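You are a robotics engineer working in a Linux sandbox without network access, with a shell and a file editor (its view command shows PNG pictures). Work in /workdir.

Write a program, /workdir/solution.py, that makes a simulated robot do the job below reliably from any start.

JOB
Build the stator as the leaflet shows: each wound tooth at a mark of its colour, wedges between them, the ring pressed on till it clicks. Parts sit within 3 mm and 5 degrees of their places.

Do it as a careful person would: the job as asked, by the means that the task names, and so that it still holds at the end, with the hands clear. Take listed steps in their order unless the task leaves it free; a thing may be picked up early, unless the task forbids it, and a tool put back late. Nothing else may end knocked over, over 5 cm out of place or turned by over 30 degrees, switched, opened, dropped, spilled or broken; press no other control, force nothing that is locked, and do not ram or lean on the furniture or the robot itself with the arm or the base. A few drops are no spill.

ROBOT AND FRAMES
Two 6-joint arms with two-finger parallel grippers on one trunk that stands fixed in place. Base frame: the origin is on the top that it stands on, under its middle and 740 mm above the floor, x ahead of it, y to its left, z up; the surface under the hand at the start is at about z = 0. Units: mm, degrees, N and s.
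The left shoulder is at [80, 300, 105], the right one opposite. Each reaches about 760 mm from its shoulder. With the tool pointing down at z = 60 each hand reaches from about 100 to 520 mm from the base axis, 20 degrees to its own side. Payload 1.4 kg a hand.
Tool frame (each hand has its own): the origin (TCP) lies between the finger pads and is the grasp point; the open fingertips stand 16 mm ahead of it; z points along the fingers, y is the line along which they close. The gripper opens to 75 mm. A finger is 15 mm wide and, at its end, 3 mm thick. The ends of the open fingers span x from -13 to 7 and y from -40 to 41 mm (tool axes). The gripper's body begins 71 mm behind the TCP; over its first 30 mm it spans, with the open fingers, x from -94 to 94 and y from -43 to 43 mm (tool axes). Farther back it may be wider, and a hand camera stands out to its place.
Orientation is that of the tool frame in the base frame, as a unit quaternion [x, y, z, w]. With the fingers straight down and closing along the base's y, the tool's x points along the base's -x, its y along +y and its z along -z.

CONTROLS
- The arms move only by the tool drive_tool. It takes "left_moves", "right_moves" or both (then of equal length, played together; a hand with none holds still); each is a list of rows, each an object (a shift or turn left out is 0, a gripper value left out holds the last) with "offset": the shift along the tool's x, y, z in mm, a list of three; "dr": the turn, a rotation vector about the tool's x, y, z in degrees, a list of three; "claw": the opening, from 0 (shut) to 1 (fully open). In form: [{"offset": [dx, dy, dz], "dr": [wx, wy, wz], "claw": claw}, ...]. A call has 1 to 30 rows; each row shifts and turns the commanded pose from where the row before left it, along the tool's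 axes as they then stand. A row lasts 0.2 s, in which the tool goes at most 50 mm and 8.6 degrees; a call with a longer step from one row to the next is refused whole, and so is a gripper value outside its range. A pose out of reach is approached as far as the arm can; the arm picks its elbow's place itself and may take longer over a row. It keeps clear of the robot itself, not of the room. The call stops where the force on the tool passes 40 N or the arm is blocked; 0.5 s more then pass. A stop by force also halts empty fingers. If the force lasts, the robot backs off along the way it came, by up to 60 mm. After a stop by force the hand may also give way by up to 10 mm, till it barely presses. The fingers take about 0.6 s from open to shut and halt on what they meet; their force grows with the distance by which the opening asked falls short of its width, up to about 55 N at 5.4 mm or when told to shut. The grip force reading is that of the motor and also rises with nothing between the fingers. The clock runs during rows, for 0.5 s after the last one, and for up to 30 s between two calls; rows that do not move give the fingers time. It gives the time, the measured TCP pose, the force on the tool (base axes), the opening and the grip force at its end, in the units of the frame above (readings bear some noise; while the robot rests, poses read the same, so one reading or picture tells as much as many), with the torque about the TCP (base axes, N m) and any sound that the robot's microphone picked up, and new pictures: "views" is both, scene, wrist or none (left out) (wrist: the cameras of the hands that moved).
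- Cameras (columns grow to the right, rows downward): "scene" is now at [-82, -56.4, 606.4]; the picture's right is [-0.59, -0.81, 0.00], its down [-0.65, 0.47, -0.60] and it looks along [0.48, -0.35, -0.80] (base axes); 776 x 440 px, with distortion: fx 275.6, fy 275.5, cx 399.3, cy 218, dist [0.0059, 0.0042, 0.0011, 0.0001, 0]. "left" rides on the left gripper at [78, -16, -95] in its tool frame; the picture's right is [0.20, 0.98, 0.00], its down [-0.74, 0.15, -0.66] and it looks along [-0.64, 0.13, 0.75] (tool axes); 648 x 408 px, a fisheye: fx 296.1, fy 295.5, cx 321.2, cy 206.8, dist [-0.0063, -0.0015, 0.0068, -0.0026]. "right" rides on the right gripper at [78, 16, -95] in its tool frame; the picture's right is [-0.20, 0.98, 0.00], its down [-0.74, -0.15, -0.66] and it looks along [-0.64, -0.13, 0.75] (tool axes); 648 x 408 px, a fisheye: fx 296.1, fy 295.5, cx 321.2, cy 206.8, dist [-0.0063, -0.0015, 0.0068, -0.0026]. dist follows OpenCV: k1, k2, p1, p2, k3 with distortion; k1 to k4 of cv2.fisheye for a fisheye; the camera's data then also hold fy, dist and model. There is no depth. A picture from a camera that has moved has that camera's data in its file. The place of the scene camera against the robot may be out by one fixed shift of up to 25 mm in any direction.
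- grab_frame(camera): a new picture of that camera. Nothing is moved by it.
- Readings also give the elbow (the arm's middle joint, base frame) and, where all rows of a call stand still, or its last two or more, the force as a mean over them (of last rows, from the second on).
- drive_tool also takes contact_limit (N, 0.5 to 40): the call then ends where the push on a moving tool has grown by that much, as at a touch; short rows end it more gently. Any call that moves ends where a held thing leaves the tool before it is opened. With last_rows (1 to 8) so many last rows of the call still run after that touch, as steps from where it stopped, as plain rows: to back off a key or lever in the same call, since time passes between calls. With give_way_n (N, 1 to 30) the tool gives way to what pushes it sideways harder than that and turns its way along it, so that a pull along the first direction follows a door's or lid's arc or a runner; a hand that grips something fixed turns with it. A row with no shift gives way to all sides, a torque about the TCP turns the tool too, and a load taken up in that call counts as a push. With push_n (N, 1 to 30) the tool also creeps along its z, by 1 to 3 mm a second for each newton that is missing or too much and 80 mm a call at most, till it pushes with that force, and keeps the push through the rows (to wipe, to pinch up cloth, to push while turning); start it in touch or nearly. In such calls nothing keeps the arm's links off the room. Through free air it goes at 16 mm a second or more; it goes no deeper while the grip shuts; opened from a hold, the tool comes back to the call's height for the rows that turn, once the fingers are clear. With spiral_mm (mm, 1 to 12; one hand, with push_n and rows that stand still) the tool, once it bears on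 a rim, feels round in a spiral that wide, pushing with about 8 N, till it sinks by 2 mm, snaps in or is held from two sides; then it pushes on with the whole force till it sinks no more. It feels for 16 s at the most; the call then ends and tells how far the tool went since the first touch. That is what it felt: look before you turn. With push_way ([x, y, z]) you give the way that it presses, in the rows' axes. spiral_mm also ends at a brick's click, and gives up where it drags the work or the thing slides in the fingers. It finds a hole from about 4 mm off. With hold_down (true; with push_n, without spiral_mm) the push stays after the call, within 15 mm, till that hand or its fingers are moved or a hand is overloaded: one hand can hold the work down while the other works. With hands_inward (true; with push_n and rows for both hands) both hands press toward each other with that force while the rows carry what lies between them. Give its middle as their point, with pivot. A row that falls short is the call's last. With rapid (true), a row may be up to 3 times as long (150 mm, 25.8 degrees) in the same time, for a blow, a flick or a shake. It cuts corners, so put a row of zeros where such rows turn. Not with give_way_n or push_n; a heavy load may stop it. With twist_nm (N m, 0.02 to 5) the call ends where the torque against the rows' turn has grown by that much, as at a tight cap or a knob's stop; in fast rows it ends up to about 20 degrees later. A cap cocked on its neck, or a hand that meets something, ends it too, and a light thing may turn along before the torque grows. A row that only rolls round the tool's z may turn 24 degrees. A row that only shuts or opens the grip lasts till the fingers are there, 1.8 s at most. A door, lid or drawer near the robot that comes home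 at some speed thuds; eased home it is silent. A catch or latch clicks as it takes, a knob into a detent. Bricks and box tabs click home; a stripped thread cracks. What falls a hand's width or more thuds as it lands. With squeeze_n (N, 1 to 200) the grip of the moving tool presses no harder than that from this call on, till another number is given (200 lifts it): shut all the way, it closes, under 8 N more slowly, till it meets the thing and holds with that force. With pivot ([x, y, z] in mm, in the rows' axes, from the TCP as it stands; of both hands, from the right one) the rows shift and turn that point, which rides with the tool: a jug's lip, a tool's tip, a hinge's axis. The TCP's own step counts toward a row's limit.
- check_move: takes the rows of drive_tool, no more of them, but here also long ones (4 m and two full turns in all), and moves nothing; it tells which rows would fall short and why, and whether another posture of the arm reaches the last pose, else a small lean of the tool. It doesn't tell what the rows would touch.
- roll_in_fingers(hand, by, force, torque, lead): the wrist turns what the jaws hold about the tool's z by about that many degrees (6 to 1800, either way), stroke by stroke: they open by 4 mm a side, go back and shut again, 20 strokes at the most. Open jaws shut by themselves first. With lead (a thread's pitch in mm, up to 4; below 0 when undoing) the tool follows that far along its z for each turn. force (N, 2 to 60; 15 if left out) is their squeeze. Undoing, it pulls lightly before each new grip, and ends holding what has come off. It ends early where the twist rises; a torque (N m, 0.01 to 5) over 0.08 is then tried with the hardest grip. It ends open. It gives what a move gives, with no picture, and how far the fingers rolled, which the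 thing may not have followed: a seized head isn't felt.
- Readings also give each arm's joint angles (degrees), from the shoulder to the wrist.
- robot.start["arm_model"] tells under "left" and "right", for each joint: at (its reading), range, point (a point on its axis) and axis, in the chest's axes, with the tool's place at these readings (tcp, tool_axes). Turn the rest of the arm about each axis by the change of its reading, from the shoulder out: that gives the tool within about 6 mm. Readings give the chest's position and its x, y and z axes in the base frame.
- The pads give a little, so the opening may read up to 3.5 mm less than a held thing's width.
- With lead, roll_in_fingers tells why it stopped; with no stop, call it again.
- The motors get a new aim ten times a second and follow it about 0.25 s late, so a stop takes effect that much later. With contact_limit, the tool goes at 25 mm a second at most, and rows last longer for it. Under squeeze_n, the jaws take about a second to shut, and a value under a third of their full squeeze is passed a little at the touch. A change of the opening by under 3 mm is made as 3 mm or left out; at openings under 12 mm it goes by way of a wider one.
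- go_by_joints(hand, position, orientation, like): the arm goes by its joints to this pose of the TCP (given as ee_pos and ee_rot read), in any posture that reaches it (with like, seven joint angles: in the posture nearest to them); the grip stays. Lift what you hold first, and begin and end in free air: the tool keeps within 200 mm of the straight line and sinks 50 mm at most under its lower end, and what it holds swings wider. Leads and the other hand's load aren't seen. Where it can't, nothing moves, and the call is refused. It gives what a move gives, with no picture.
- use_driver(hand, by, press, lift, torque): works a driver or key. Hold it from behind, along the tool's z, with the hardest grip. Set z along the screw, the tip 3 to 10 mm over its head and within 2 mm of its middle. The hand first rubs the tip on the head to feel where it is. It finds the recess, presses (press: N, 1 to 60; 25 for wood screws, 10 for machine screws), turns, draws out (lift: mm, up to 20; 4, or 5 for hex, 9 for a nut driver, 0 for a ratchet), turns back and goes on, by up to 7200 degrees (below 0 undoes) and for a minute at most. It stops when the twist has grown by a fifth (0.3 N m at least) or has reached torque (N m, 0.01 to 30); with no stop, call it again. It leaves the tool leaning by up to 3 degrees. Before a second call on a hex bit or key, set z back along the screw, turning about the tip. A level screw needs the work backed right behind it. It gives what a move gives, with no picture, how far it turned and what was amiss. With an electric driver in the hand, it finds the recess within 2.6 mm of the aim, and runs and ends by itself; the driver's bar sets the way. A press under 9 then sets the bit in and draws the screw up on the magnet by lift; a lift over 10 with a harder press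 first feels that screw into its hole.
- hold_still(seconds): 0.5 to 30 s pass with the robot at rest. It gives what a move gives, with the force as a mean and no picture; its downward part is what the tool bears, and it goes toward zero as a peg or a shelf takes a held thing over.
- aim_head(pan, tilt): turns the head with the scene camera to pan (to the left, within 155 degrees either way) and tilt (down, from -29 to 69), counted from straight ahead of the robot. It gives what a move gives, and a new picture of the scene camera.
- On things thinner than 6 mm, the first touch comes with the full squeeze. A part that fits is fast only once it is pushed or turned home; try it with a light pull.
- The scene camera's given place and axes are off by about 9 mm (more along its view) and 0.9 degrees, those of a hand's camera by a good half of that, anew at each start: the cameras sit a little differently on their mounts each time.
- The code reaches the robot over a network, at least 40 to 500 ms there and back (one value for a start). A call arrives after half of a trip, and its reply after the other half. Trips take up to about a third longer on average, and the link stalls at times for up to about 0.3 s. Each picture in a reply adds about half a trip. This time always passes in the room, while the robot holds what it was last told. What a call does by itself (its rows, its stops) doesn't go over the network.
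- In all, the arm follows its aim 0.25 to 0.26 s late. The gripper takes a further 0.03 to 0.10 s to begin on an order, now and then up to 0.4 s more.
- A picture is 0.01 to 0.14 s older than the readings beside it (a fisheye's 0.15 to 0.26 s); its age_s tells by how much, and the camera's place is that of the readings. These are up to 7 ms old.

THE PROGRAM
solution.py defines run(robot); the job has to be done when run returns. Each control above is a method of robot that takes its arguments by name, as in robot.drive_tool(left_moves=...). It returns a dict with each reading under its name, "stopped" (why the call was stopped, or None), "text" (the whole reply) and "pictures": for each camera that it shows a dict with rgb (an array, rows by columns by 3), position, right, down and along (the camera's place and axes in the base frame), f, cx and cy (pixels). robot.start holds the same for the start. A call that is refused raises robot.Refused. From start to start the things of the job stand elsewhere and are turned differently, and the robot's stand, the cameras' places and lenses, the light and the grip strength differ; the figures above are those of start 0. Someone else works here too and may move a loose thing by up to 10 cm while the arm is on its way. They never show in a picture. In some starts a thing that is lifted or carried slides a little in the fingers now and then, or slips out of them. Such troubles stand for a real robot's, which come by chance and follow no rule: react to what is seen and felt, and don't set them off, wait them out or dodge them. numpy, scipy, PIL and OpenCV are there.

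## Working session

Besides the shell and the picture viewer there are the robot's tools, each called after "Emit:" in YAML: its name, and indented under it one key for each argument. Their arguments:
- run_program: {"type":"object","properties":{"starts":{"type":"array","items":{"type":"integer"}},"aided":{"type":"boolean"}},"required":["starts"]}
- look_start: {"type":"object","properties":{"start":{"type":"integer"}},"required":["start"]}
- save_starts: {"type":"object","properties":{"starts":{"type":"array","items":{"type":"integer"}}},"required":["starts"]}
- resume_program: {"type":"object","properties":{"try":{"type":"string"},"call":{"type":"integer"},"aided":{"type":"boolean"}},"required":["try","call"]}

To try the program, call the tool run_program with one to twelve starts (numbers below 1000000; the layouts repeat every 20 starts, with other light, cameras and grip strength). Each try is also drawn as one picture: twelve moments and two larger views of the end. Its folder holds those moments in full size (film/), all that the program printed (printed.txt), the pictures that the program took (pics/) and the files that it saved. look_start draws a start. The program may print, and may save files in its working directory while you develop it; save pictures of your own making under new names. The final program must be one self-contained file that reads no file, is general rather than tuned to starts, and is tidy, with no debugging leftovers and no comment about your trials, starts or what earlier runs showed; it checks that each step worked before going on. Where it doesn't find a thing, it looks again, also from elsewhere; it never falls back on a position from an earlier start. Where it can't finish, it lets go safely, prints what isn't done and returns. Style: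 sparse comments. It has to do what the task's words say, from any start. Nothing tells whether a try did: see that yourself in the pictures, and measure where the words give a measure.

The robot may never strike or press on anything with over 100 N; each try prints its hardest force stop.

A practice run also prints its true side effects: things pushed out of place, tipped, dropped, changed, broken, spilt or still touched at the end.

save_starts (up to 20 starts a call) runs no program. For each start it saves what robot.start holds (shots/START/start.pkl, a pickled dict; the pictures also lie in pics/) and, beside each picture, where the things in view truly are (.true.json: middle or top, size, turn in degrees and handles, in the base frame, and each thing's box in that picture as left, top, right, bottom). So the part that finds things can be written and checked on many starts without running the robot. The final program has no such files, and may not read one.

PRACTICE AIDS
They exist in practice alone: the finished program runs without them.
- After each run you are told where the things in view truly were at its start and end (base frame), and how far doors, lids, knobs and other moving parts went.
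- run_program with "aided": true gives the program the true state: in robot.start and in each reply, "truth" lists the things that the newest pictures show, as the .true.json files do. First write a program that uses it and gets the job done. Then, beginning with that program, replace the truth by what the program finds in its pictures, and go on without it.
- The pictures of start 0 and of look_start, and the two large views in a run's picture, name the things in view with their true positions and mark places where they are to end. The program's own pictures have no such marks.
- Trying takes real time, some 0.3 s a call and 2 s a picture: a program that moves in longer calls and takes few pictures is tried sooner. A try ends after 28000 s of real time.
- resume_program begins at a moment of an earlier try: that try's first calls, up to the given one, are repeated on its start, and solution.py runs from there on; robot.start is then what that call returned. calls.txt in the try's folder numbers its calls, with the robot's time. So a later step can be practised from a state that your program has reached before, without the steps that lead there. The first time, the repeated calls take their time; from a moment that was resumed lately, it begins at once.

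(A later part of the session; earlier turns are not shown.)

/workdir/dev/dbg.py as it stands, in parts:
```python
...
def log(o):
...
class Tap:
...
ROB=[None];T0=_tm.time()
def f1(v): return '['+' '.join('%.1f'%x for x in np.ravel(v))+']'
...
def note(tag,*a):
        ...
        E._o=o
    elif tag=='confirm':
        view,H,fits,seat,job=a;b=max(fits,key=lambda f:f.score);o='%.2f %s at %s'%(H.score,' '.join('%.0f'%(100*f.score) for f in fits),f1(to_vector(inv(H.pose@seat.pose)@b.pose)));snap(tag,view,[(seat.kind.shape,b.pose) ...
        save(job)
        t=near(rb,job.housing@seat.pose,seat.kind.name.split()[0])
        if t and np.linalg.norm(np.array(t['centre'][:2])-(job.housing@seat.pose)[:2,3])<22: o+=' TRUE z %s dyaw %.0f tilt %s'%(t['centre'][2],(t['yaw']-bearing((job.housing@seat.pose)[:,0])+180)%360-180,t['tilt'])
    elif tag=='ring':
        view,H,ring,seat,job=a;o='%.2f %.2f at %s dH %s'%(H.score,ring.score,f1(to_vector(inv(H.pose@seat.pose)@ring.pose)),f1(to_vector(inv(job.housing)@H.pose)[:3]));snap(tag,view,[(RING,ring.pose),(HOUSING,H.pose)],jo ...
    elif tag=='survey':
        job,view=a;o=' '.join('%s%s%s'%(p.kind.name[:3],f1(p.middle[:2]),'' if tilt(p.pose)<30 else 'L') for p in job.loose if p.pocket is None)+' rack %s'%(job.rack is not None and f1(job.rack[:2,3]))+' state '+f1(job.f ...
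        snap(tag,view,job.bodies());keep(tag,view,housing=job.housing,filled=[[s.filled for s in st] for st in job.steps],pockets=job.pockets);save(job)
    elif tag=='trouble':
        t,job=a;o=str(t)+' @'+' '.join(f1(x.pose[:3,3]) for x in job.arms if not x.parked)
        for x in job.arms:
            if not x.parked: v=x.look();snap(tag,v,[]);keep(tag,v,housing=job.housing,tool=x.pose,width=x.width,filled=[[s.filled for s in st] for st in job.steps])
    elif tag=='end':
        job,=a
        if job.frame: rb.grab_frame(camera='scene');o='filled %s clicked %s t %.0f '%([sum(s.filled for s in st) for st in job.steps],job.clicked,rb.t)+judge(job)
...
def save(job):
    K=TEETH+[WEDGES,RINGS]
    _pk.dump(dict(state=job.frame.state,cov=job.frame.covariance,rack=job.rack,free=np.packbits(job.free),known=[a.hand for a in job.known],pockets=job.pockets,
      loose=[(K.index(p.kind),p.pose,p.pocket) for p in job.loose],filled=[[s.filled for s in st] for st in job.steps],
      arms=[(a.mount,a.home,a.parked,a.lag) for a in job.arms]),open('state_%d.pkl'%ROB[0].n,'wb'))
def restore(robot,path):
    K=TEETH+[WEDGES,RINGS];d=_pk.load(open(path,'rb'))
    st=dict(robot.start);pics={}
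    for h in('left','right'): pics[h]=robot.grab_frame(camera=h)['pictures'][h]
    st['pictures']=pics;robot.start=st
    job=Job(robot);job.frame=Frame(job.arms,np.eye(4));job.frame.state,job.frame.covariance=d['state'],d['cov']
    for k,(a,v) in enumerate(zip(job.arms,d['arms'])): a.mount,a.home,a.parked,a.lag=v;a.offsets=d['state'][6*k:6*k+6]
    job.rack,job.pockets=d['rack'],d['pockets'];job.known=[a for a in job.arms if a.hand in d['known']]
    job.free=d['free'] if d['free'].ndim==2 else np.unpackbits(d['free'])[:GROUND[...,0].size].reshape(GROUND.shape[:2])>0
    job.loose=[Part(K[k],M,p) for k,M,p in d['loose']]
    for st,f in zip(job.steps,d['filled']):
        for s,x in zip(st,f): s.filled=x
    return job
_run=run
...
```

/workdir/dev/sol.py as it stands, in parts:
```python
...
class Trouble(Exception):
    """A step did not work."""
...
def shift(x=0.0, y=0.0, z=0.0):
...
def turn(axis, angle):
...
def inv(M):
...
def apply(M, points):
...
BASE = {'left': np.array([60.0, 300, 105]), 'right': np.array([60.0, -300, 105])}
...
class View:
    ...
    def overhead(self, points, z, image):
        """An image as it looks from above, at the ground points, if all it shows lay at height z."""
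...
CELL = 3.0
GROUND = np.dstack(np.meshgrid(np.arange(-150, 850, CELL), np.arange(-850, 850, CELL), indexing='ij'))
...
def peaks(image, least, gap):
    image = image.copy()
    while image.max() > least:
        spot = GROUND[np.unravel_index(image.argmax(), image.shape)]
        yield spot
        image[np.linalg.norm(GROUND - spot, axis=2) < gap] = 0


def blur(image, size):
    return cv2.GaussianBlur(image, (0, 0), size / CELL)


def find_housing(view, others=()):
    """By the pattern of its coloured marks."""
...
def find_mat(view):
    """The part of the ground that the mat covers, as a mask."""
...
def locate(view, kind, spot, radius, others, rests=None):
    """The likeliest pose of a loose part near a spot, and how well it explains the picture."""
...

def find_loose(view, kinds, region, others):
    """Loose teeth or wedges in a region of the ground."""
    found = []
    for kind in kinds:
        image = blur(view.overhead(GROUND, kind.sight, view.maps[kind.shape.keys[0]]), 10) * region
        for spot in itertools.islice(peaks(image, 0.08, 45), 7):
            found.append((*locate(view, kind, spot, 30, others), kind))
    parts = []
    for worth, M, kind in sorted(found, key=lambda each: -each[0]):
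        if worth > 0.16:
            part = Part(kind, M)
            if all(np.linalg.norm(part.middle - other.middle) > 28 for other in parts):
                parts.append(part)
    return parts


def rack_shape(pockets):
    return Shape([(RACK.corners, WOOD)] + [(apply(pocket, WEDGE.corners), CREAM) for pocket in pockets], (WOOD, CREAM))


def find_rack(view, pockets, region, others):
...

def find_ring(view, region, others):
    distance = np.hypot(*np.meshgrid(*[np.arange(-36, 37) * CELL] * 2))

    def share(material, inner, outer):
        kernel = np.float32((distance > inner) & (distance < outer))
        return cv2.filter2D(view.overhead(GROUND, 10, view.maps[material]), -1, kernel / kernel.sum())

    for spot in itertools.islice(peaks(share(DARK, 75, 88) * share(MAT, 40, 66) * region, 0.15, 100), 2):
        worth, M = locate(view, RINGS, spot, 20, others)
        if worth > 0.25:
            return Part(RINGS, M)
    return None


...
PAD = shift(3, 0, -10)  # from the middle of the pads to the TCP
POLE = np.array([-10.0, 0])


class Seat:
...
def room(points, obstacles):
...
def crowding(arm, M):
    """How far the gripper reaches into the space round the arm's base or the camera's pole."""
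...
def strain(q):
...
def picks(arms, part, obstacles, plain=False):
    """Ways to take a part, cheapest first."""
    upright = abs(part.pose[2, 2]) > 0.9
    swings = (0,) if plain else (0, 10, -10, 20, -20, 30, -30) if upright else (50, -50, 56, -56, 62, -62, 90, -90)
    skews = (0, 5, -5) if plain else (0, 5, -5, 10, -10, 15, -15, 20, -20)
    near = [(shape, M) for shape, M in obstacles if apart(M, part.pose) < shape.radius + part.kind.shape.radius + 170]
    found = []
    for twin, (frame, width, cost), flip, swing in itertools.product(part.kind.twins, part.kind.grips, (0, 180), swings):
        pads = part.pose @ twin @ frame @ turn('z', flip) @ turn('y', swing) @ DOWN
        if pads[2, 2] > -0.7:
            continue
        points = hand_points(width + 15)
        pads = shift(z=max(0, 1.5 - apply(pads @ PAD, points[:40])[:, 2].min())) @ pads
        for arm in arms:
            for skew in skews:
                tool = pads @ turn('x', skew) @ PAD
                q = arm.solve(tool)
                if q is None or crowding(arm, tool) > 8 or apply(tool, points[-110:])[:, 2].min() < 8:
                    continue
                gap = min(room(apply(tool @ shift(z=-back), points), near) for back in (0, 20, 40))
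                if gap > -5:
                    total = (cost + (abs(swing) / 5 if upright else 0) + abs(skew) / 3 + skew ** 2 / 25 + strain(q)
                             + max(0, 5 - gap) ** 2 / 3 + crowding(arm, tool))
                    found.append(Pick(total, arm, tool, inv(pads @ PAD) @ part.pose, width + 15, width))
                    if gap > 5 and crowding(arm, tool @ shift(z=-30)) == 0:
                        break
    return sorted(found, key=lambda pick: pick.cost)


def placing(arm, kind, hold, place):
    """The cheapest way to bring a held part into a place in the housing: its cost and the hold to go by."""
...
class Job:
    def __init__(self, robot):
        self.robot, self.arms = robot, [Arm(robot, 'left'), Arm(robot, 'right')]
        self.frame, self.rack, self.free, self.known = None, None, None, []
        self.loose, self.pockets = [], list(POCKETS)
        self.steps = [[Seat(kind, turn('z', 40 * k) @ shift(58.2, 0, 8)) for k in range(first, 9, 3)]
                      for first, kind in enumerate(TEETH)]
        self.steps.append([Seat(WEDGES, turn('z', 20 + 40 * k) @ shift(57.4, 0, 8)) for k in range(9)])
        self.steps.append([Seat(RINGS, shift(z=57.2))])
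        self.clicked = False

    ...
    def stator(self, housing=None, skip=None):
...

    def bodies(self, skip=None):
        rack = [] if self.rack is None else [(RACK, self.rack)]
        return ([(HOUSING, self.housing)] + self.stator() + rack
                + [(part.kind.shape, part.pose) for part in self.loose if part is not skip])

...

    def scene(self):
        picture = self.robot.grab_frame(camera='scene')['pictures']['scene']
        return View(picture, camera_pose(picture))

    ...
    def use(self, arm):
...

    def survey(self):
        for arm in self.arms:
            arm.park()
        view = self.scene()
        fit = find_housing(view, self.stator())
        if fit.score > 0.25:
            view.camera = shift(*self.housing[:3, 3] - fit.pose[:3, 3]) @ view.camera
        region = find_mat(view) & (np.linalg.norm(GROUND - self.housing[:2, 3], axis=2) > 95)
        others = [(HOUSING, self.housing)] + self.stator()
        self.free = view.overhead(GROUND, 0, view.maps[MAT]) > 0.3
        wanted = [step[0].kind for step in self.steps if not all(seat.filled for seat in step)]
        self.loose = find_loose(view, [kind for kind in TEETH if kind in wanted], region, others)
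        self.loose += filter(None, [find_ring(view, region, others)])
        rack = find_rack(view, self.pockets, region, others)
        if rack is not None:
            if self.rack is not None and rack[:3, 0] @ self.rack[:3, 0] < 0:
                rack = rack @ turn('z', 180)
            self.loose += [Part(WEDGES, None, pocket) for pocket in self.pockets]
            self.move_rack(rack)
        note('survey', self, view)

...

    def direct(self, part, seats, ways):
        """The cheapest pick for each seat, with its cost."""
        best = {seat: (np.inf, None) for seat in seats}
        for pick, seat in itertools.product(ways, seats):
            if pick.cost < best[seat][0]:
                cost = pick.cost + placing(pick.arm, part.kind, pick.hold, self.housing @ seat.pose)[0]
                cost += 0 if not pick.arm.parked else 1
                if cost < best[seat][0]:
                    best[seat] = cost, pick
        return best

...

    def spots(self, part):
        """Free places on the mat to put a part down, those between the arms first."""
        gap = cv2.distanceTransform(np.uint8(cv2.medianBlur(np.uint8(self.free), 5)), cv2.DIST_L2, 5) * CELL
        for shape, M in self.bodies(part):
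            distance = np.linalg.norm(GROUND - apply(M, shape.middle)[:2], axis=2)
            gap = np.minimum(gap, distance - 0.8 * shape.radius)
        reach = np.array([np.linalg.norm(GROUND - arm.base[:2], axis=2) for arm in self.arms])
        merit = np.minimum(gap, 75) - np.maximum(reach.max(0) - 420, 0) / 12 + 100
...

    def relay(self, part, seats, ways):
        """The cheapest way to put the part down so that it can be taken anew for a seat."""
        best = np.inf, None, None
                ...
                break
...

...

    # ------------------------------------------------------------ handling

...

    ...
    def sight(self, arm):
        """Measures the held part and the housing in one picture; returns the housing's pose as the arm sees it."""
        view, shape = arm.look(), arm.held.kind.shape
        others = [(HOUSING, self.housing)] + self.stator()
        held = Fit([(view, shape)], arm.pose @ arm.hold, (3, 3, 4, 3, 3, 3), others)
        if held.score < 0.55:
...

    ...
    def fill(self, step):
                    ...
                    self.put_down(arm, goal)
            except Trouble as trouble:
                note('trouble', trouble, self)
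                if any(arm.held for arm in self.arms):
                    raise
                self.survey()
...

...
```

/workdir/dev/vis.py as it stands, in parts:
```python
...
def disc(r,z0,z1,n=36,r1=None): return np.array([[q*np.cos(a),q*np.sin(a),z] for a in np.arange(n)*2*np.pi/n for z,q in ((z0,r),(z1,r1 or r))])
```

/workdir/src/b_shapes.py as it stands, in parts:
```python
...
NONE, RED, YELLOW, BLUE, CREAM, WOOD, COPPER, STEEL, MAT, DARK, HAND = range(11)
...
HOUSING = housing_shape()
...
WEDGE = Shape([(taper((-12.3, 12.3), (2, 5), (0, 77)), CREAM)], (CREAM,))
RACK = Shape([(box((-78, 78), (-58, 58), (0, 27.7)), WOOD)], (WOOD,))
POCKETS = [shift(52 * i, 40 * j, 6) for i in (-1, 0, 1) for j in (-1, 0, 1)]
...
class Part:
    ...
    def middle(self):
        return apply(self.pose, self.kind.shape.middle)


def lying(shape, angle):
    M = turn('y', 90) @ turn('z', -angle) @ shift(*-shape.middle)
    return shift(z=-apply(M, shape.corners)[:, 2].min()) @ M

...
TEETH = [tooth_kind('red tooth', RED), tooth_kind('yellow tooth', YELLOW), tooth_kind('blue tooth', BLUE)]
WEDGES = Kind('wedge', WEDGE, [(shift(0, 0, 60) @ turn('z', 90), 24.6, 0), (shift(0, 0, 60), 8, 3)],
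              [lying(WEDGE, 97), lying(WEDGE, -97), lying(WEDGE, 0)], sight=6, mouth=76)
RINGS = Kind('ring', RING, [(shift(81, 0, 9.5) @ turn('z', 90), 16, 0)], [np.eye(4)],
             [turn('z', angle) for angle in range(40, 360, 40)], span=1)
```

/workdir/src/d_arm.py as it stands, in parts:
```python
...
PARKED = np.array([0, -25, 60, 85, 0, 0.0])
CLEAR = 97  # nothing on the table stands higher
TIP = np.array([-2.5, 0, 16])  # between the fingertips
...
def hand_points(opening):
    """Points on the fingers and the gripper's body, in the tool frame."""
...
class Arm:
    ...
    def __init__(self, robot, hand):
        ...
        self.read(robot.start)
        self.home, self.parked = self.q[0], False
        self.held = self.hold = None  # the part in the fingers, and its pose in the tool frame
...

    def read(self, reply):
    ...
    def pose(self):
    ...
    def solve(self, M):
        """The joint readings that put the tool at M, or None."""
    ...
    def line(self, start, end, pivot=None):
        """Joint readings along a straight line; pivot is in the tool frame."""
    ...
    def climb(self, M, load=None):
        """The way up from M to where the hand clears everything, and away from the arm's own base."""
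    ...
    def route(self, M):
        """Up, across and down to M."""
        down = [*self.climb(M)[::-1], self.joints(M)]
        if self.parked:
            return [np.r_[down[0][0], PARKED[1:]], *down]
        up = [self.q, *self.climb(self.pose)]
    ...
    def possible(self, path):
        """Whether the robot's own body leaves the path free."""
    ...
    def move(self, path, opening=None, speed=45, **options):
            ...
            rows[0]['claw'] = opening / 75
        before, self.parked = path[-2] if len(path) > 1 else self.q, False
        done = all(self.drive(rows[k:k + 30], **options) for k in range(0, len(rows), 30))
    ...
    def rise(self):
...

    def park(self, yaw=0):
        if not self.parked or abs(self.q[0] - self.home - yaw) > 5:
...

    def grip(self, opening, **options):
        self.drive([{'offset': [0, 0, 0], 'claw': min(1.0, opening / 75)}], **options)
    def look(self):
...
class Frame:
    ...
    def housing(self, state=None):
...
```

View /workdir/a.png

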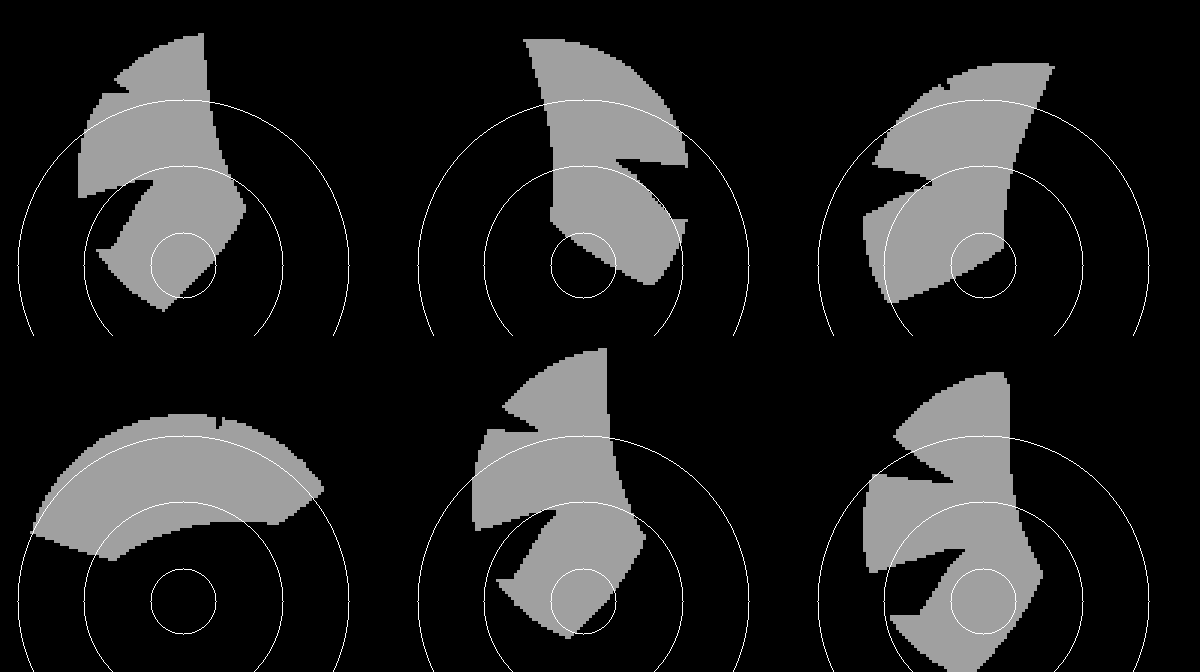

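```bash
cd /workdir; python - <<'E'
p='/workdir/src/g_job.py';s=open(p).read()
a=s.index('    def survey(self):');b=s.index('        others = [(HOUSING, self.housing)] + self.stator()\n        shape = rack_shape')
s=s[:a]+'''    def missing(self):
        """The kinds of which fewer parts are known than are needed."""
        return [step[0].kind for step in self.steps
                if sum(not seat.filled for seat in step) > sum(part.kind is step[0].kind for part in self.loose)]

    def notice(self, view, kinds, region):
        """Takes over the loose parts that a picture shows in a region of the ground."""
        region, others = region & self.mat & ~disc(self.housing[:2, 3], 95), self.fixed()
        if WEDGES in kinds and self.rack is None and self.pockets:
            self.place_rack(find_rack(view, self.pockets, region, others))
        racked = [part for part in self.loose if part.pocket is not None]
        if self.rack is not None:
            others += [(RACK, self.rack)] + [(WEDGE, part.pose) for part in racked]
        for part in find_loose(view, [kind for kind in kinds if kind is not WEDGES or WEDGES in self.missing()], region, others):
            self.loose = [other for other in self.loose if other in racked or not part.overlaps(other)] + [part]

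    def survey(self):
        for arm in self.arms:
            arm.park()
        view = self.scene()
        fit = find_housing(view, self.stator())
        if fit.score > 0.25:
            view.camera = shift(*self.housing[:3, 3] - fit.pose[:3, 3]) @ view.camera
        self.mat, self.free = find_mat(view), view.overhead(GROUND, 0, view.maps[MAT]) > 0.3
        self.loose, self.rack = [], None
        self.notice(view, self.missing(), self.mat)
        note('survey', self, view)
        self.search()

    def search(self):
        """Looks over the mat with the hands' cameras until nothing is missing."""
        teeth = [part.middle for part in self.loose if part.kind in TEETH]
        hint = self.lost if self.lost is not None else np.mean(teeth + [self.housing[:3, 3]], 0)
        lookouts = [(arm.base + apply(turn('z', yaw + roll / 4.5), (300, 0, 0)), arm, np.r_[yaw, LOOKOUT, roll])
                    for arm in self.arms for yaw in (-55, -18, 18, 55) for roll in (-90, 90)]
        for spot, arm, q in sorted(lookouts, key=lambda each: np.linalg.norm(each[0] - hint)):
            if self.missing() and self.mat[disc(spot, 120)].any():
                self.use(arm).withdraw(q)
                view = arm.look()
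                self.notice(view, self.missing(), disc(view.camera[:2, 3], 450))
                note('search', self, view)

    def inspect(self, arm, part):
        """Brings the poses of a part and of its neighbours up to date from the hand's camera."""
        view, spot = arm.look(), part.middle
        if part.pocket is not None:
            return self.inspect_rack(view, part)
        worth, M = locate(view, part.kind, spot, 35, self.bodies(part))
        note('inspect', view, part, worth, M)
        self.loose.remove(part)
        self.notice(view, {part.kind, *[other.kind for other in self.loose if other.kind in TEETH]}, disc(spot, 140))
        if worth < 0.25:
            found = [other for other in self.loose if other.kind is part.kind and other.pocket is None
                     and np.linalg.norm(other.middle - spot) < 140]
            if not found:
                raise Trouble(f'the {part.kind.name} is not where it was')
            M = min(found, key=lambda other: np.linalg.norm(other.middle - spot)).pose
        part.pose = M
        self.loose = [other for other in self.loose if other.pocket is not None or not part.overlaps(other)] + [part]

    def inspect_rack(self, view, part):
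'''+s[b:]
s=s.replace("""        others = [(HOUSING, self.housing)] + self.stator()
        shape = rack_shape(self.pockets)
""","""        shape, others = rack_shape(self.pockets), self.fixed()
""")
s=s.replace("""        view, shape = arm.look(), arm.held.kind.shape
        others = [(HOUSING, self.housing)] + self.stator()
""","""        view, shape, others = arm.look(), arm.held.kind.shape, self.fixed()
""")
a=s.index('    def bodies(self, skip=None):');b=s.index('    def scene(self):')
s=s[:a]+'''    def fixed(self):
        return [(HOUSING, self.housing)] + self.stator()

    def bodies(self, skip=None):
        rack = [] if self.rack is None else [(RACK, self.rack)]
        return self.fixed() + rack + [(part.kind.shape, part.pose) for part in self.loose if part is not skip]

    def place_rack(self, M):
        if M is not None:
            self.loose += [Part(WEDGES, None, pocket) for pocket in self.pockets]
            self.move_rack(M if self.heading is None or M[:3, 0] @ self.heading > 0 else M @ turn('z', 180))

    def move_rack(self, M):
        self.rack, self.heading = M, M[:3, 0]
        for part in self.loose:
            if part.pocket is not None:
                part.pose = M @ part.pocket

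'''+s[b:]
s=s.replace("""        self.frame, self.rack, self.free, self.known = None, None, None, []
        self.loose, self.pockets = [], list(POCKETS)
""","""        self.frame, self.known = None, []
        self.mat = self.free = self.lost = None
        self.rack = self.heading = None
        self.loose, self.pockets = [], list(POCKETS)
""")
a=s.index('    def direct(self');b=s.index('    def spots(self')
s=s[:a]+'''    def direct(self, part, seats):
        """For each seat, the cost of bringing the part there with one plain pick."""
        costs = np.full(len(seats), 40.0)
        for pick, (k, seat) in itertools.product(picks(self.arms, part, self.bodies(part), True), enumerate(seats)):
            if pick.cost < costs[k]:
                cost = pick.cost + pick.arm.parked + placing(pick.arm, part.kind, pick.hold, self.housing @ seat.pose)[0]
                costs[k] = min(costs[k], cost)
        return costs

    def choose(self, seats):
        """The next part and its seat, such that the other parts find seats too."""
        parts = [part for part in self.loose if part.kind is seats[0].kind]
        if not parts:
            raise Trouble(f'no {seats[0].kind.name} in sight')
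        costs = np.array([self.direct(part, seats) for part in parts])
        i, j = min(zip(*linear_sum_assignment(costs)), key=lambda pair: costs[pair])
        return parts[i], seats[j]

'''+s[b:]
a=s.index('    def relay(self');b=s.index('    # ------------------------------------------------------------ handling')
s=s[:a]+'''    def stopover(self, part, pick, seats):
        """Where to put the part down so that it can be taken anew for a seat, and the cost of that."""
        best, obstacles = (np.inf, None), self.bodies(part)
        for spot, yaw, twin in itertools.product(self.spots(part), range(0, 360, 30), part.kind.twins[:2]):
            there = shift(*spot) @ turn('z', yaw)
            tool = there @ inv(pick.hold @ twin)
            q = pick.arm.solve(tool) if tool[2, 2] < -0.5 else None
            if q is None or crowding(pick.arm, tool):
                continue
            points = apply(tool, hand_points(pick.opening))
            if points[:, 2].min() > 5 and room(points, obstacles) > 8:
                cost = strain(q) + self.direct(Part(part.kind, there), seats).min()
                best = min(best, (cost, there), key=lambda each: each[0])
                if cost < 5:
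                    break
        return best

    def plan(self, part, seat, seats, arm=None):
        """A pick, by that arm if it can, and where it leads: a seat, or a pose on the table."""
        options = []
        for pick in picks(self.arms, part, self.bodies(part))[:150]:
            costs = [placing(pick.arm, part.kind, pick.hold, self.housing @ each.pose)[0] + 8 * (each is not seat) for each in seats]
            total = pick.cost + min(*costs, RELAY) + (pick.arm.parked if arm is None else 20 * (pick.arm is not arm))
            options.append((total, min(costs), pick, seats[np.argmin(costs)]))
        for _, cost, pick, goal in sorted(options, key=lambda option: option[0]):
            if not self.feasible(part, pick):
                continue
            if cost > RELAY and part.kind is not WEDGES:
                then, there = self.stopover(part, pick, seats)
                if then + RELAY < cost:
                    return pick, there
            if cost < np.inf:
                return pick, goal
        raise Trouble(f'no way to bring a {part.kind.name} to its place')

    def feasible(self, part, pick):
        arm = pick.arm
        try:
            ready = self.ready(pick)
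            path = arm.line(ready, pick.tool) + arm.climb(pick.tool, apply(pick.hold, part.kind.shape.corners))
            arm.route(ready)
        except Trouble:
            return False
        if min(np.linalg.norm(pick.tool[:2, 3] - spot[:2]) for spot in (POLE, *BASE.values())) > 230:
            return True
        return self.use(arm).possible(arm.route(ready) + path)

'''+s[b:]
s=s.replace("""            except Trouble as trouble:
                note('trouble', trouble, self)
""","""            except Trouble as trouble:
                note('trouble', trouble, self)
                self.lost = next((arm.pose[:3, 3] for arm in self.arms if not arm.parked), None)
""")
open(p,'w').write(s)

p='/workdir/src/f_plan.py';s=open(p).read()
s=s.replace("POLE = np.array([-10.0, 0])\n","POLE = np.array([-10.0, 0])\nRELAY = 16  # the cost of putting a part down on the way\n")
s=s.replace("crowding(arm, tool) > 8 or","crowding(arm, tool) > 30 or").replace("(0, 10, -10, 20, -20, 30, -30)","(0, 10, -10, 20, -20, 30, -30, 42, -42)")
s=s.replace("if gap > 5 and crowding(arm, tool @ shift(z=-30)) == 0:","if gap > 5 and np.linalg.norm(tool[:2, 3] - arm.base[:2]) > 160 and not crowding(arm, tool @ shift(z=-30)):")
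open(p,'w').write(s)

p='/workdir/src/d_arm.py';s=open(p).read()
s=s.replace("self.home, self.parked = self.q[0], False","self.parked = self.aloft = False")
s=s.replace("CLEAR = 97 ","LOOKOUT = np.array([-12, 80, 85, 0.0])\nCLEAR = 97 ")
a=s.index('    def park(self');b=s.index('    def grip(self')
s=s[:a]+'''    def withdraw(self, q):
        """Goes to a high posture, drawing back before it turns."""
        if not self.aloft:
            self.rise()
        self.move([q] if self.aloft else [np.r_[self.q[0], PARKED[1:5], self.q[5] / 2], q])
        self.aloft = True

    def park(self):
        if not self.parked:
            self.withdraw(PARKED)
            self.parked = True

'''+s[b:]
s=s.replace("""        if self.parked:
            return [np.r_[down[0][0], PARKED[1:]], *down]""","""        if self.aloft:
            return [np.r_[down[0][0], PARKED[1:5], (self.q[5] + down[0][5]) / 2], *down]""")
s=s.replace("before, self.parked = path[-2] if len(path) > 1 else self.q, False","before, self.parked, self.aloft = path[-2] if len(path) > 1 else self.q, False, False")
open(p,'w').write(s)

p='/workdir/src/b_shapes.py';s=open(p).read()
s=s.replace("""        return apply(self.pose, self.kind.shape.middle)
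""","""        return apply(self.pose, self.kind.shape.middle)

    def overlaps(self, other):
        \"\"\"Whether two findings are likely of one part.\"\"\"
        return np.linalg.norm(self.middle - other.middle) < (40 if self.kind is other.kind else 26)
""")
open(p,'w').write(s)

p='/workdir/src/e_find.py';s=open(p).read()
s=s.replace("""def blur(image, size):""","""def disc(spot, radius):
    return np.linalg.norm(GROUND - spot[:2], axis=2) < radius


def blur(image, size):""")
s=s.replace("image[np.linalg.norm(GROUND - spot, axis=2) < gap] = 0","image[disc(spot, gap)] = 0")
a=s.index('def find_loose');b=s.index('def rack_shape')
s=s[:a]+'''def likely_spots(view, kind, region):
    if kind is not RINGS:
        return peaks(blur(view.overhead(GROUND, kind.sight, view.maps[kind.shape.keys[0]]), 10) * region, 0.08, 45)
    distance = np.hypot(*np.meshgrid(*[np.arange(-36, 37) * CELL] * 2))

    def share(material, inner, outer):
        kernel = np.float32((distance > inner) & (distance < outer))
        return cv2.filter2D(view.overhead(GROUND, 10, view.maps[material]), -1, kernel / kernel.sum())

    return peaks(share(DARK, 75, 88) * share(MAT, 40, 66) * region, 0.15, 100)


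def find_loose(view, kinds, region, others):
    """The loose parts in a region of the ground."""
    found = [(*locate(view, kind, spot, 30, others), kind)
             for kind in kinds for spot in itertools.islice(likely_spots(view, kind, region), 6)]
    parts = []
    for worth, M, kind in sorted(found, key=lambda each: -each[0]):
        if worth > (0.28 if view.lens['model'] == 'fisheye' or kind is RINGS else 0.16):
            part = Part(kind, M)
            if not any(part.overlaps(other) for other in parts):
                parts.append(part)
    return parts


'''+s[b:]
s=s[:s.index('def find_ring')].rstrip()+'\n'
open(p,'w').write(s)

p='/workdir/dev/dbg.py';s=open(p).read()
s=s.replace("elif tag=='survey':","elif tag in('survey','search'):").replace("+' state '+f1(job.frame.state)","+(' state '+f1(job.frame.state) if tag=='survey' else '')")
s=s.replace("free=np.packbits(job.free),","free=np.packbits(job.free),mat=np.packbits(job.mat),heading=job.heading,").replace("(a.mount,a.home,a.parked,a.lag)","(a.mount,a.aloft,a.parked,a.lag)").replace("a.mount,a.home,a.parked,a.lag=v;","a.mount,a.aloft,a.parked,a.lag=v;a.aloft=a.aloft is True or a.parked;")
s=s.replace("    job.loose=[Part(K[k]","    job.mat=np.unpackbits(d['mat'])[:GROUND[...,0].size].reshape(GROUND.shape[:2])>0 if 'mat' in d else job.free;job.heading=d.get('heading',None if job.rack is None else job.rack[:3,0])\n    job.loose=[Part(K[k]")
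open(p,'w').write(s)
E
cat > dev/res.py <<'E'
def run(robot):
    ROB[0]=Tap(robot);job=restore(ROB[0],open('/workdir/dev/RES').read().strip())
    job.prepare=lambda:None
    global Job
    Job=lambda robot:job
    try: _run(ROB[0])
    except Exception: log(_tb.format_exc());print('crash')
E
cat > dev/lg.sh <<'E'
#!/bin/bash
# brief digest of the logs of a run number
for d in /workdir/runs/$1_start*; do echo "== $(basename $d)"; grep -aE "trouble|end filled|Error|File|pushed|   #|search|table|press|ring " $d/log.txt | cut -c1-${2:-170} | head -${3:-40}; done
E
chmod +x dev/lg.sh; python dev/build.py dbg; python -m pyflakes dev/sol.py 2>&1 | grep -v "'note'" | head
```

```text
python3.13: No module named pyflakes
```

Emit:
run_program:
  starts: [22,27,29,32]
  aided: true

```text
start 22: the program ran to its end; ended at 884 s after 512 calls; force stops 0; side effects: none; picture: runs/028_start22/film.png
truly, at the start (base frame, mm): red wound tooth middle [419.0, 370.0, 34.0], turned -128.0 degrees; yellow wound tooth middle [140.0, 524.0, 34.0], turned 11.0 degrees; blue wound tooth middle [458.0, 461.0, 34.0], turned 26.0 degrees; red wound tooth middle [122.0, 427.0, 34.0], turned -16.0 degrees; yellow wound tooth middle [267.0, 571.0, 34.0], turned 6.0 degrees; blue wound tooth middle [364.0, 638.0, 34.0], turned 7.0 degrees; red wound tooth middle [196.0, 341.0, 34.0], turned 36.0 degrees; yellow wound tooth middle [237.0, 428.0, 34.0], turned -11.0 degrees; blue wound tooth middle [290.0, 344.0, 34.0], turned -34.0 degrees; cream spacer wedge middle [142.0, 100.0, 45.0], turned -87.0 degrees; cream spacer wedge middle [144.0, 48.0, 45.0], turned -87.0 degrees; cream spacer wedge middle [147.0, -4.0, 45.0], turned -87.0 degrees; cream spacer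 wedge middle [182.0, 102.0, 45.0], turned -87.0 degrees; cream spacer wedge middle [184.0, 50.0, 45.0], turned -87.0 degrees; cream spacer wedge middle [187.0, -2.0, 45.0], turned -87.0 degrees; cream spacer wedge middle [222.0, 104.0, 45.0], turned -87.0 degrees
truly, at the end (base frame, mm): red wound tooth middle [296.0, 240.0, 42.0], turned 180.0 degrees; yellow wound tooth middle [410.0, 220.0, 42.0], turned -20.0 degrees; blue wound tooth middle [310.0, 278.0, 42.0], turned 140.0 degrees; red wound tooth middle [384.0, 189.0, 42.0], turned -60.0 degrees; yellow wound tooth middle [309.0, 202.0, 42.0], turned -140.0 degrees; blue wound tooth middle [410.0, 260.0, 42.0], turned 20.0 degrees; red wound tooth middle [384.0, 291.0, 42.0], turned 60.0 degrees; yellow wound tooth middle [345.0, 297.0, 42.0], turned 100.0 degrees; blue wound tooth middle [344.0, 182.0, 42.0], turned -99.0 degrees; cream spacer wedge middle [365.0, 297.0, 47.0], turned 80.0 degrees; cream spacer wedge middle [325.0, 290.0, 47.0], turned 120.0 degrees; cream spacer wedge middle [398.0, 204.0, 47.0], turned -41.0 degrees; cream spacer wedge middle [299.0, 261.0, 47.0], turned 160.0 degrees; cream spacer wedge middle [325.0, 190.0, 47.0], turned -119.0 degrees; cream spacer wedge middle [399.0, 277.0, 47.0], turned 41.0 degrees; cream spacer wedge middle [299.0, 220.0, 47.0], turned -160.0 degrees
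Not done: the way is blocked

start 27: the program ran to its end; ended at 703 s after 490 calls; force stops 0; side effects: none; picture: runs/028_start27/film.png
truly, at the start (base frame, mm): red wound tooth middle [273.0, 352.0, 34.0], turned -117.0 degrees; yellow wound tooth middle [192.0, 467.0, 34.0], turned 0.0 degrees; blue wound tooth middle [422.0, 486.0, 34.0], turned -9.0 degrees; red wound tooth middle [214.0, 531.0, 34.0], turned -13.0 degrees; yellow wound tooth middle [351.0, 626.0, 34.0], turned -4.0 degrees; blue wound tooth middle [478.0, 612.0, 34.0], turned -9.0 degrees; red wound tooth middle [151.0, 405.0, 34.0], turned 22.0 degrees; yellow wound tooth middle [319.0, 502.0, 34.0], turned 6.0 degrees; blue wound tooth middle [325.0, 428.0, 34.0], turned 24.0 degrees; cream spacer wedge middle [97.0, 43.0, 45.0], turned -58.0 degrees; cream spacer wedge middle [125.0, -2.0, 45.0], turned -58.0 degrees; cream spacer wedge middle [152.0, -46.0, 45.0], turned -58.0 degrees; cream spacer wedge middle [131.0, 64.0, 45.0], turned -58.0 degrees; cream spacer wedge middle [159.0, 20.0, 45.0], turned -58.0 degrees; cream spacer wedge middle [186.0, -24.0, 45.0], turned -58.0 degrees; cream spacer wedge middle [165.0, 85.0, 45.0], turned -58.0 degrees
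truly, at the end (base frame, mm): red wound tooth middle [297.0, 240.0, 42.0], turned 180.0 degrees; yellow wound tooth middle [310.0, 203.0, 42.0], turned -140.0 degrees; blue wound tooth middle [344.0, 182.0, 42.0], turned -100.0 degrees; red wound tooth middle [384.0, 189.0, 42.0], turned -60.0 degrees; yellow wound tooth middle [410.0, 220.0, 42.0], turned -20.0 degrees; blue wound tooth middle [310.0, 278.0, 42.0], turned 140.0 degrees; red wound tooth middle [384.0, 291.0, 42.0], turned 60.0 degrees; yellow wound tooth middle [345.0, 298.0, 42.0], turned 100.0 degrees; blue wound tooth middle [410.0, 260.0, 42.0], turned 19.0 degrees; cream spacer wedge middle [365.0, 297.0, 47.0], turned 81.0 degrees; cream spacer wedge middle [299.0, 220.0, 47.0], turned -160.0 degrees; cream spacer wedge middle [398.0, 204.0, 47.0], turned -40.0 degrees; cream spacer wedge middle [326.0, 290.0, 47.0], turned 120.0 degrees; cream spacer wedge middle [326.0, 189.0, 47.0], turned -120.0 degrees; cream spacer wedge middle [413.0, 240.0, 47.0], turned -1.0 degrees; cream spacer wedge middle [302.0, 259.0, 47.0], turned 160.0 degrees
Not done: the way is blocked

start 29: the program ran to its end; ended at 1634 s after 2095 calls; force stops 0; side effects: none; picture: runs/028_start29/film.png
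truly, at the start (base frame, mm): red wound tooth middle [464.0, 248.0, 34.0], turned -18.0 degrees; yellow wound tooth middle [166.0, 438.0, 34.0], turned 47.0 degrees; blue wound tooth middle [410.0, 405.0, 34.0], turned 13.0 degrees; yellow wound tooth middle [329.0, 519.0, 34.0], turned 8.0 degrees; blue wound tooth middle [450.0, 487.0, 34.0], turned -9.0 degrees; red wound tooth middle [261.0, 314.0, 34.0], turned -23.0 degrees; yellow wound tooth middle [293.0, 417.0, 34.0], turned -68.0 degrees; blue wound tooth middle [447.0, 345.0, 34.0], turned 12.0 degrees; cream spacer wedge middle [189.0, -37.0, 45.0], turned -116.0 degrees; cream spacer wedge middle [167.0, -84.0, 45.0], turned -116.0 degrees; cream spacer wedge middle [144.0, -131.0, 45.0], turned -116.0 degrees; cream spacer wedge middle [225.0, -54.0, 45.0], turned -116.0 degrees; cream spacer wedge middle [203.0, -101.0, 45.0], turned -116.0 degrees; cream spacer wedge middle [181.0, -148.0, 45.0], turned -116.0 degrees; cream spacer wedge middle [261.0, -72.0, 45.0], turned -116.0 degrees; cream spacer wedge middle [239.0, -119.0, 45.0], turned -116.0 degrees
truly, at the end (base frame, mm): red wound tooth middle [384.0, 191.0, 42.0], turned 61.0 degrees; yellow wound tooth middle [166.0, 438.0, 34.0], turned 47.0 degrees; blue wound tooth middle [410.0, 405.0, 34.0], turned 13.0 degrees; red wound tooth middle [150.0, 331.0, 34.0], turned 15.0 degrees; yellow wound tooth middle [329.0, 519.0, 34.0], turned 8.0 degrees; blue wound tooth middle [450.0, 487.0, 34.0], turned -9.0 degrees; red wound tooth middle [296.0, 139.0, 42.0], turned 178.0 degrees; yellow wound tooth middle [293.0, 417.0, 34.0], turned -68.0 degrees; blue wound tooth middle [447.0, 345.0, 34.0], turned 12.0 degrees; cream spacer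 wedge middle [189.0, -37.0, 45.0], turned -116.0 degrees; cream spacer wedge middle [167.0, -84.0, 45.0], turned -116.0 degrees; cream spacer wedge middle [144.0, -131.0, 45.0], turned -116.0 degrees; cream spacer wedge middle [225.0, -54.0, 45.0], turned -116.0 degrees; cream spacer wedge middle [203.0, -101.0, 45.0], turned -116.0 degrees; cream spacer wedge middle [181.0, -148.0, 45.0], turned -116.0 degrees; cream spacer wedge middle [261.0, -72.0, 45.0], turned -116.0 degrees
Not done: not every red tooth is in place

start 32: the program ran to its end; ended at 525 s after 457 calls; force stops 1, the hardest at 42 N; side effects: wedge6 is still touched; picture: runs/028_start32/film.png
truly, at the start (base frame, mm): red wound tooth middle [405.0, 362.0, 34.0], turned 13.0 degrees; yellow wound tooth middle [131.0, 481.0, 34.0], turned 6.0 degrees; blue wound tooth middle [393.0, 495.0, 34.0], turned 7.0 degrees; red wound tooth middle [197.0, 477.0, 34.0], turned 13.0 degrees; yellow wound tooth middle [206.0, 569.0, 34.0], turned -13.0 degrees; blue wound tooth middle [392.0, 568.0, 34.0], turned 2.0 degrees; red wound tooth middle [212.0, 406.0, 34.0], turned 31.0 degrees; yellow wound tooth middle [320.0, 532.0, 34.0], turned -20.0 degrees; blue wound tooth middle [280.0, 442.0, 34.0], turned -35.0 degrees; cream spacer wedge middle [88.0, 87.0, 45.0], turned -72.0 degrees; cream spacer wedge middle [104.0, 38.0, 45.0], turned -72.0 degrees; cream spacer wedge middle [120.0, -12.0, 45.0], turned -72.0 degrees; cream spacer wedge middle [126.0, 99.0, 45.0], turned -72.0 degrees; cream spacer wedge middle [142.0, 50.0, 45.0], turned -72.0 degrees; cream spacer wedge middle [158.0, 0.0, 45.0], turned -72.0 degrees; cream spacer wedge middle [164.0,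 112.0, 45.0], turned -72.0 degrees
truly, at the end (base frame, mm): red wound tooth middle [385.0, 190.0, 42.0], turned -62.0 degrees; yellow wound tooth middle [345.0, 298.0, 42.0], turned 100.0 degrees; blue wound tooth middle [310.0, 278.0, 42.0], turned 140.0 degrees; red wound tooth middle [296.0, 240.0, 42.0], turned 179.0 degrees; yellow wound tooth middle [310.0, 202.0, 42.0], turned -140.0 degrees; blue wound tooth middle [410.0, 261.0, 42.0], turned 19.0 degrees; red wound tooth middle [384.0, 291.0, 42.0], turned 60.0 degrees; yellow wound tooth middle [410.0, 220.0, 42.0], turned -20.0 degrees; blue wound tooth middle [344.0, 182.0, 42.0], turned -100.0 degrees; cream spacer wedge middle [365.0, 297.0, 47.0], turned 80.0 degrees; cream spacer wedge middle [300.0, 220.0, 47.0], turned -161.0 degrees; cream spacer wedge middle [364.0, 187.0, 47.0], turned -82.0 degrees; cream spacer wedge middle [326.0, 290.0, 47.0], turned 119.0 degrees; cream spacer wedge middle [326.0, 190.0, 47.0], turned -120.0 degrees; cream spacer wedge middle [405.0, 207.0, 115.0], turned -36.0 degrees; cream spacer wedge middle [301.0, 260.0, 47.0], turned 160.0 degrees
Not done: the wedge does not go in
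```

```bash
cd /workdir; dev/lg.sh 028 230 22
```

```text
== 028_start22
#25 s2 39s search rin[436.8 -32.4] red[417.5 371.9] yel[140.9 523.7] yel[265.4 571.2] yel[238.4 429.7] blu[360.9 635.1] blu[285.7 350.0] blu[455.6 462.5] red[121.1 427.7] red[193.9 344.9] rack [189.2 53.8]
   #122 the left tool went since the first touch: [0.6, -0.5, 0.1]
   #137 the left tool went since the first touch: [-0.3, -0.6, 0.1]
#168 s33 261s trouble the yellow tooth cannot be made out @[248.2 418.4 109.9]
   #222 stopped in row 5 (left hand): the held thing left the tool; the commanded pose is now the measured one
#223 s44 338s trouble the blue tooth has slipped out @[357.5 634.9 145.4]
   #244 the left tool went since the first touch: [-1.1, 1.2, -20.9] | stopped in row 3 (left hand): it sank and bears again, or is held from two sides; the commanded pose is now the measured one
#422 s82 646s pushed 3.01 -0.48 [2.5 -0.2 11.6]
#469 s91 721s plan ring [436.9 -33.8] left w16 cost 0.0 roll 62 tilt 1 -> seat 0
#471 s92 726s plan ring [437.3 -35.2] left w16 cost 0.0 roll 63 tilt 1 -> seat 0
   #491 the left tool went since the first touch: [0.5, -0.3, -0.3]
#504 s96 828s ring 0.96 0.82 at [-0.4 -0.2 -1.3 -0.2 0.1 -0.0] dH [-1.3 -1.8 1.2]
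   #507 right hand out of reach, approached as far as the arm can: row 25 (row 25: the arm would meet the other arm; short by 39.0 mm and 5.0 degrees) | the right forearm leant on something, up to 6 N
   #508 right hand out of reach, approached as far as the arm can: row 1 (row 1: the arm would meet the other arm; short by 35.0 mm and 4.0 degrees)
#509 s96 836s end filled [3, 3, 3, 9, 1] clicked False t 873  tooth min [-0.9 -0.3 0.0 0.2 0.0] max [0.5 0.4 0.0 1.2 0.0] wedge min [-1.1 -0.6 0.0 -0.8 0.0] max [2.1 0.8 0.0 1.2 0.0]
== 028_start27
#207 s34 244s plan blue tooth [476.3 618.0] left w38 cost 6.0 roll 45 tilt 31 -> table [267.0 -115.0]
#209 s35 247s plan blue tooth [474.5 620.0] left w38 cost 6.0 roll 44 tilt 30 -> table [267.0 -115.0]
#272 s45 324s pushed 2.62 0.89 [-0.2 2.5 14.2]
#449 s78 543s plan ring [420.9 -43.6] left w16 cost 0.0 roll 65 tilt 1 -> seat 0
#451 s79 547s plan ring [418.3 -44.7] left w16 cost 0.0 roll -104 tilt 1 -> seat 0
#453 s80 554s plan ring [414.9 -46.5] left w16 cost 0.0 roll -104 tilt 1 -> seat 0
#482 s84 656s ring 0.96 0.68 at [-0.6 -0.3 -0.9 -0.0 -0.2 0.0] dH [0.6 -0.6 0.4]
   #485 right hand out of reach, approached as far as the arm can: row 24 (row 24: the arm would meet the other arm; short by 5.0 mm and 1.0 degrees) | the right forearm leant on something, up to 9 N
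   #486 right hand out of reach, approached as far as the arm can: row 1 (row 1: the arm would meet the other arm; short by 39.0 mm and 4.0 degrees) | the right forearm leant on something, up to 4 N
#487 s84 662s end filled [3, 3, 3, 9, 1] clicked False t 693  tooth min [-0.9 -0.4 0.0 -0.8 0.0] max [0.3 0.4 0.0 0.2 0.0] wedge min [-1.2 -0.0 0.0 -0.8 0.0] max [2.0 0.7 0.0 1.2 0.0]
   #488 the left forearm leant on something, up to 8 N
   #489 the left forearm leant on something, up to 18 N
== 028_start29
#297 s15 208s plan red tooth [126.0 332.3] left w32 cost 86.0 roll -16 tilt 36 -> table [141.0 65.0]
#300 s17 213s trouble the red tooth cannot be made out @[146.2 366.8 104.4]
#381 s21 266s plan red tooth [126.7 327.1] left w32 cost 45.4 roll 0 tilt 43 -> table [141.0 74.0]
#453 s23 300s plan red tooth [125.9 326.8] left w32 cost 46.0 roll 0 tilt 43 -> table [141.0 74.0]
#456 s25 305s trouble the red tooth cannot be made out @[173.9 339.0 104.6]
#594 s33 392s trouble the red tooth cannot be made out @[137.9 368.6 105.3]
#643 s35 424s plan red tooth [126.4 327.2] left w32 cost 45.7 roll 0 tilt 43 -> table [141.0 74.0]
#753 s41 488s trouble the red tooth cannot be made out @[158.8 345.7 106.9]
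#802 s43 524s plan red tooth [126.5 327.3] left w32 cost 45.9 roll 0 tilt 42 -> table [141.0 74.0]
#874 s45 565s plan red tooth [125.9 327.1] left w32 cost 45.9 roll 0 tilt 43 -> table [141.0 74.0]
#946 s47 608s plan red tooth [125.8 327.3] left w32 cost 46.0 roll 0 tilt 43 -> table [141.0 74.0]
#949 s49 615s trouble the red tooth cannot be made out @[175.7 335.9 105.0]
#1034 s53 680s plan red tooth [126.6 327.2] left w32 cost 45.2 roll 0 tilt 43 -> table [141.0 74.0]
#1078 s54 702s plan red tooth [125.5 331.1] left w32 cost 44.9 roll -1 tilt 43 -> table [141.0 74.0]
#1108 s57 726s trouble the red tooth cannot be made out @[135.3 366.4 103.4]
#1261 s61 809s plan red tooth [125.4 326.4] left w32 cost 47.0 roll 0 tilt 43 -> table [141.0 74.0]
#1326 s65 853s trouble the red tooth cannot be made out @[195.7 304.1 107.1]
#1488 s70 949s plan red tooth [124.5 327.2] left w32 cost 47.0 roll 0 tilt 43 -> table [141.0 74.0]
#1532 s73 976s trouble the red tooth cannot be made out @[141.8 363.0 105.0]
#1654 s77 1049s plan red tooth [125.4 327.4] left w32 cost 46.1 roll 0 tilt 43 -> table [141.0 74.0]
#1705 s78 1072s plan red tooth [125.5 331.4] left w32 cost 86.5 roll -17 tilt 36 -> table [141.0 74.0]
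#1736 s81 1097s trouble the red tooth cannot be made out @[140.2 354.4 103.3]
== 028_start32
   #44 the left tool went since the first touch: [-1.7, 0.3, -10.1] | stopped in row 3 (left hand): it sank and bears again, or is held from two sides; the commanded pose is now the measured one
#125 s21 154s plan yellow tooth [146.5 482.6] left w38 cost 0.0 roll 30 tilt 1 -> table [141.0 -121.0]
#128 s22 157s plan yellow tooth [141.9 484.8] left w38 cost 0.0 roll 28 tilt 1 -> table [141.0 -121.0]
#286 s51 342s pushed 2.53 -1.12 [1.4 -2.8 17.8]
   #403 left hand out of reach, approached as far as the arm can: row 3 (row 3: joint 4 at its end (1 is at the shoulder); short by 5.0 mm and 1.0 degrees)
   #405 left hand out of reach, approached as far as the arm can: row 1 (row 1: joint 4 at its end (1 is at the shoulder); short by 10.0 mm and 3.0 degrees)
   #406 left hand out of reach, approached as far as the arm can: row 1 (row 1: joint 4 at its end (1 is at the shoulder); short by 9.0 mm and 3.0 degrees)
   #407 left hand out of reach, approached as far as the arm can: row 1 (row 1: joint 4 at its end (1 is at the shoulder); short by 9.0 mm and 3.0 degrees)
   #408 left hand out of reach, approached as far as the arm can: row 1 (row 1: joint 4 at its end (1 is at the shoulder); short by 9.0 mm and 3.0 degrees)
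   #409 left hand out of reach, approached as far as the arm can: row 1 (row 1: joint 4 at its end (1 is at the shoulder); short by 9.0 mm and 3.0 degrees)
   #410 left hand out of reach, approached as far as the arm can: row 1 (row 1: joint 4 at its end (1 is at the shoulder); short by 9.0 mm and 2.0 degrees)
   #411 left hand out of reach, approached as far as the arm can: row 1 (row 1: joint 4 at its end (1 is at the shoulder); short by 9.0 mm and 2.0 degrees)
   #413 left hand out of reach, approached as far as the arm can: row 1 (row 1: joint 4 at its end (1 is at the shoulder); short by 9.0 mm and 2.0 degrees)
   #414 left hand out of reach, approached as far as the arm can: row 1 (row 1: joint 4 at its end (1 is at the shoulder); short by 9.0 mm and 2.0 degrees)
   #415 left hand out of reach, approached as far as the arm can: row 1 (row 1: joint 4 at its end (1 is at the shoulder); short by 9.0 mm and 2.0 degrees)
   #416 left hand out of reach, approached as far as the arm can: row 1 (row 1: joint 4 at its end (1 is at the shoulder); short by 9.0 mm and 2.0 degrees)
   #417 left hand out of reach, approached as far as the arm can: row 1 (row 1: joint 4 at its end (1 is at the shoulder); short by 9.0 mm and 2.0 degrees)
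   #418 left hand out of reach, approached as far as the arm can: row 1 (row 1: joint 4 at its end (1 is at the shoulder); short by 10.0 mm and 2.0 degrees)
   #428 left hand out of reach, approached as far as the arm can: row 3 (row 3: joint 4 at its end (1 is at the shoulder); short by 16.0 mm and 2.0 degrees)
   #430 left hand out of reach, approached as far as the arm can: row 1 (row 1: joint 4 at its end (1 is at the shoulder); short by 13.0 mm and 4.0 degrees)
   #431 left hand out of reach, approached as far as the arm can: row 1 (row 1: joint 4 at its end (1 is at the shoulder); short by 12.0 mm and 4.0 degrees)
   #432 left hand out of reach, approached as far as the arm can: row 1 (row 1: joint 4 at its end (1 is at the shoulder); short by 12.0 mm and 4.0 degrees)
```

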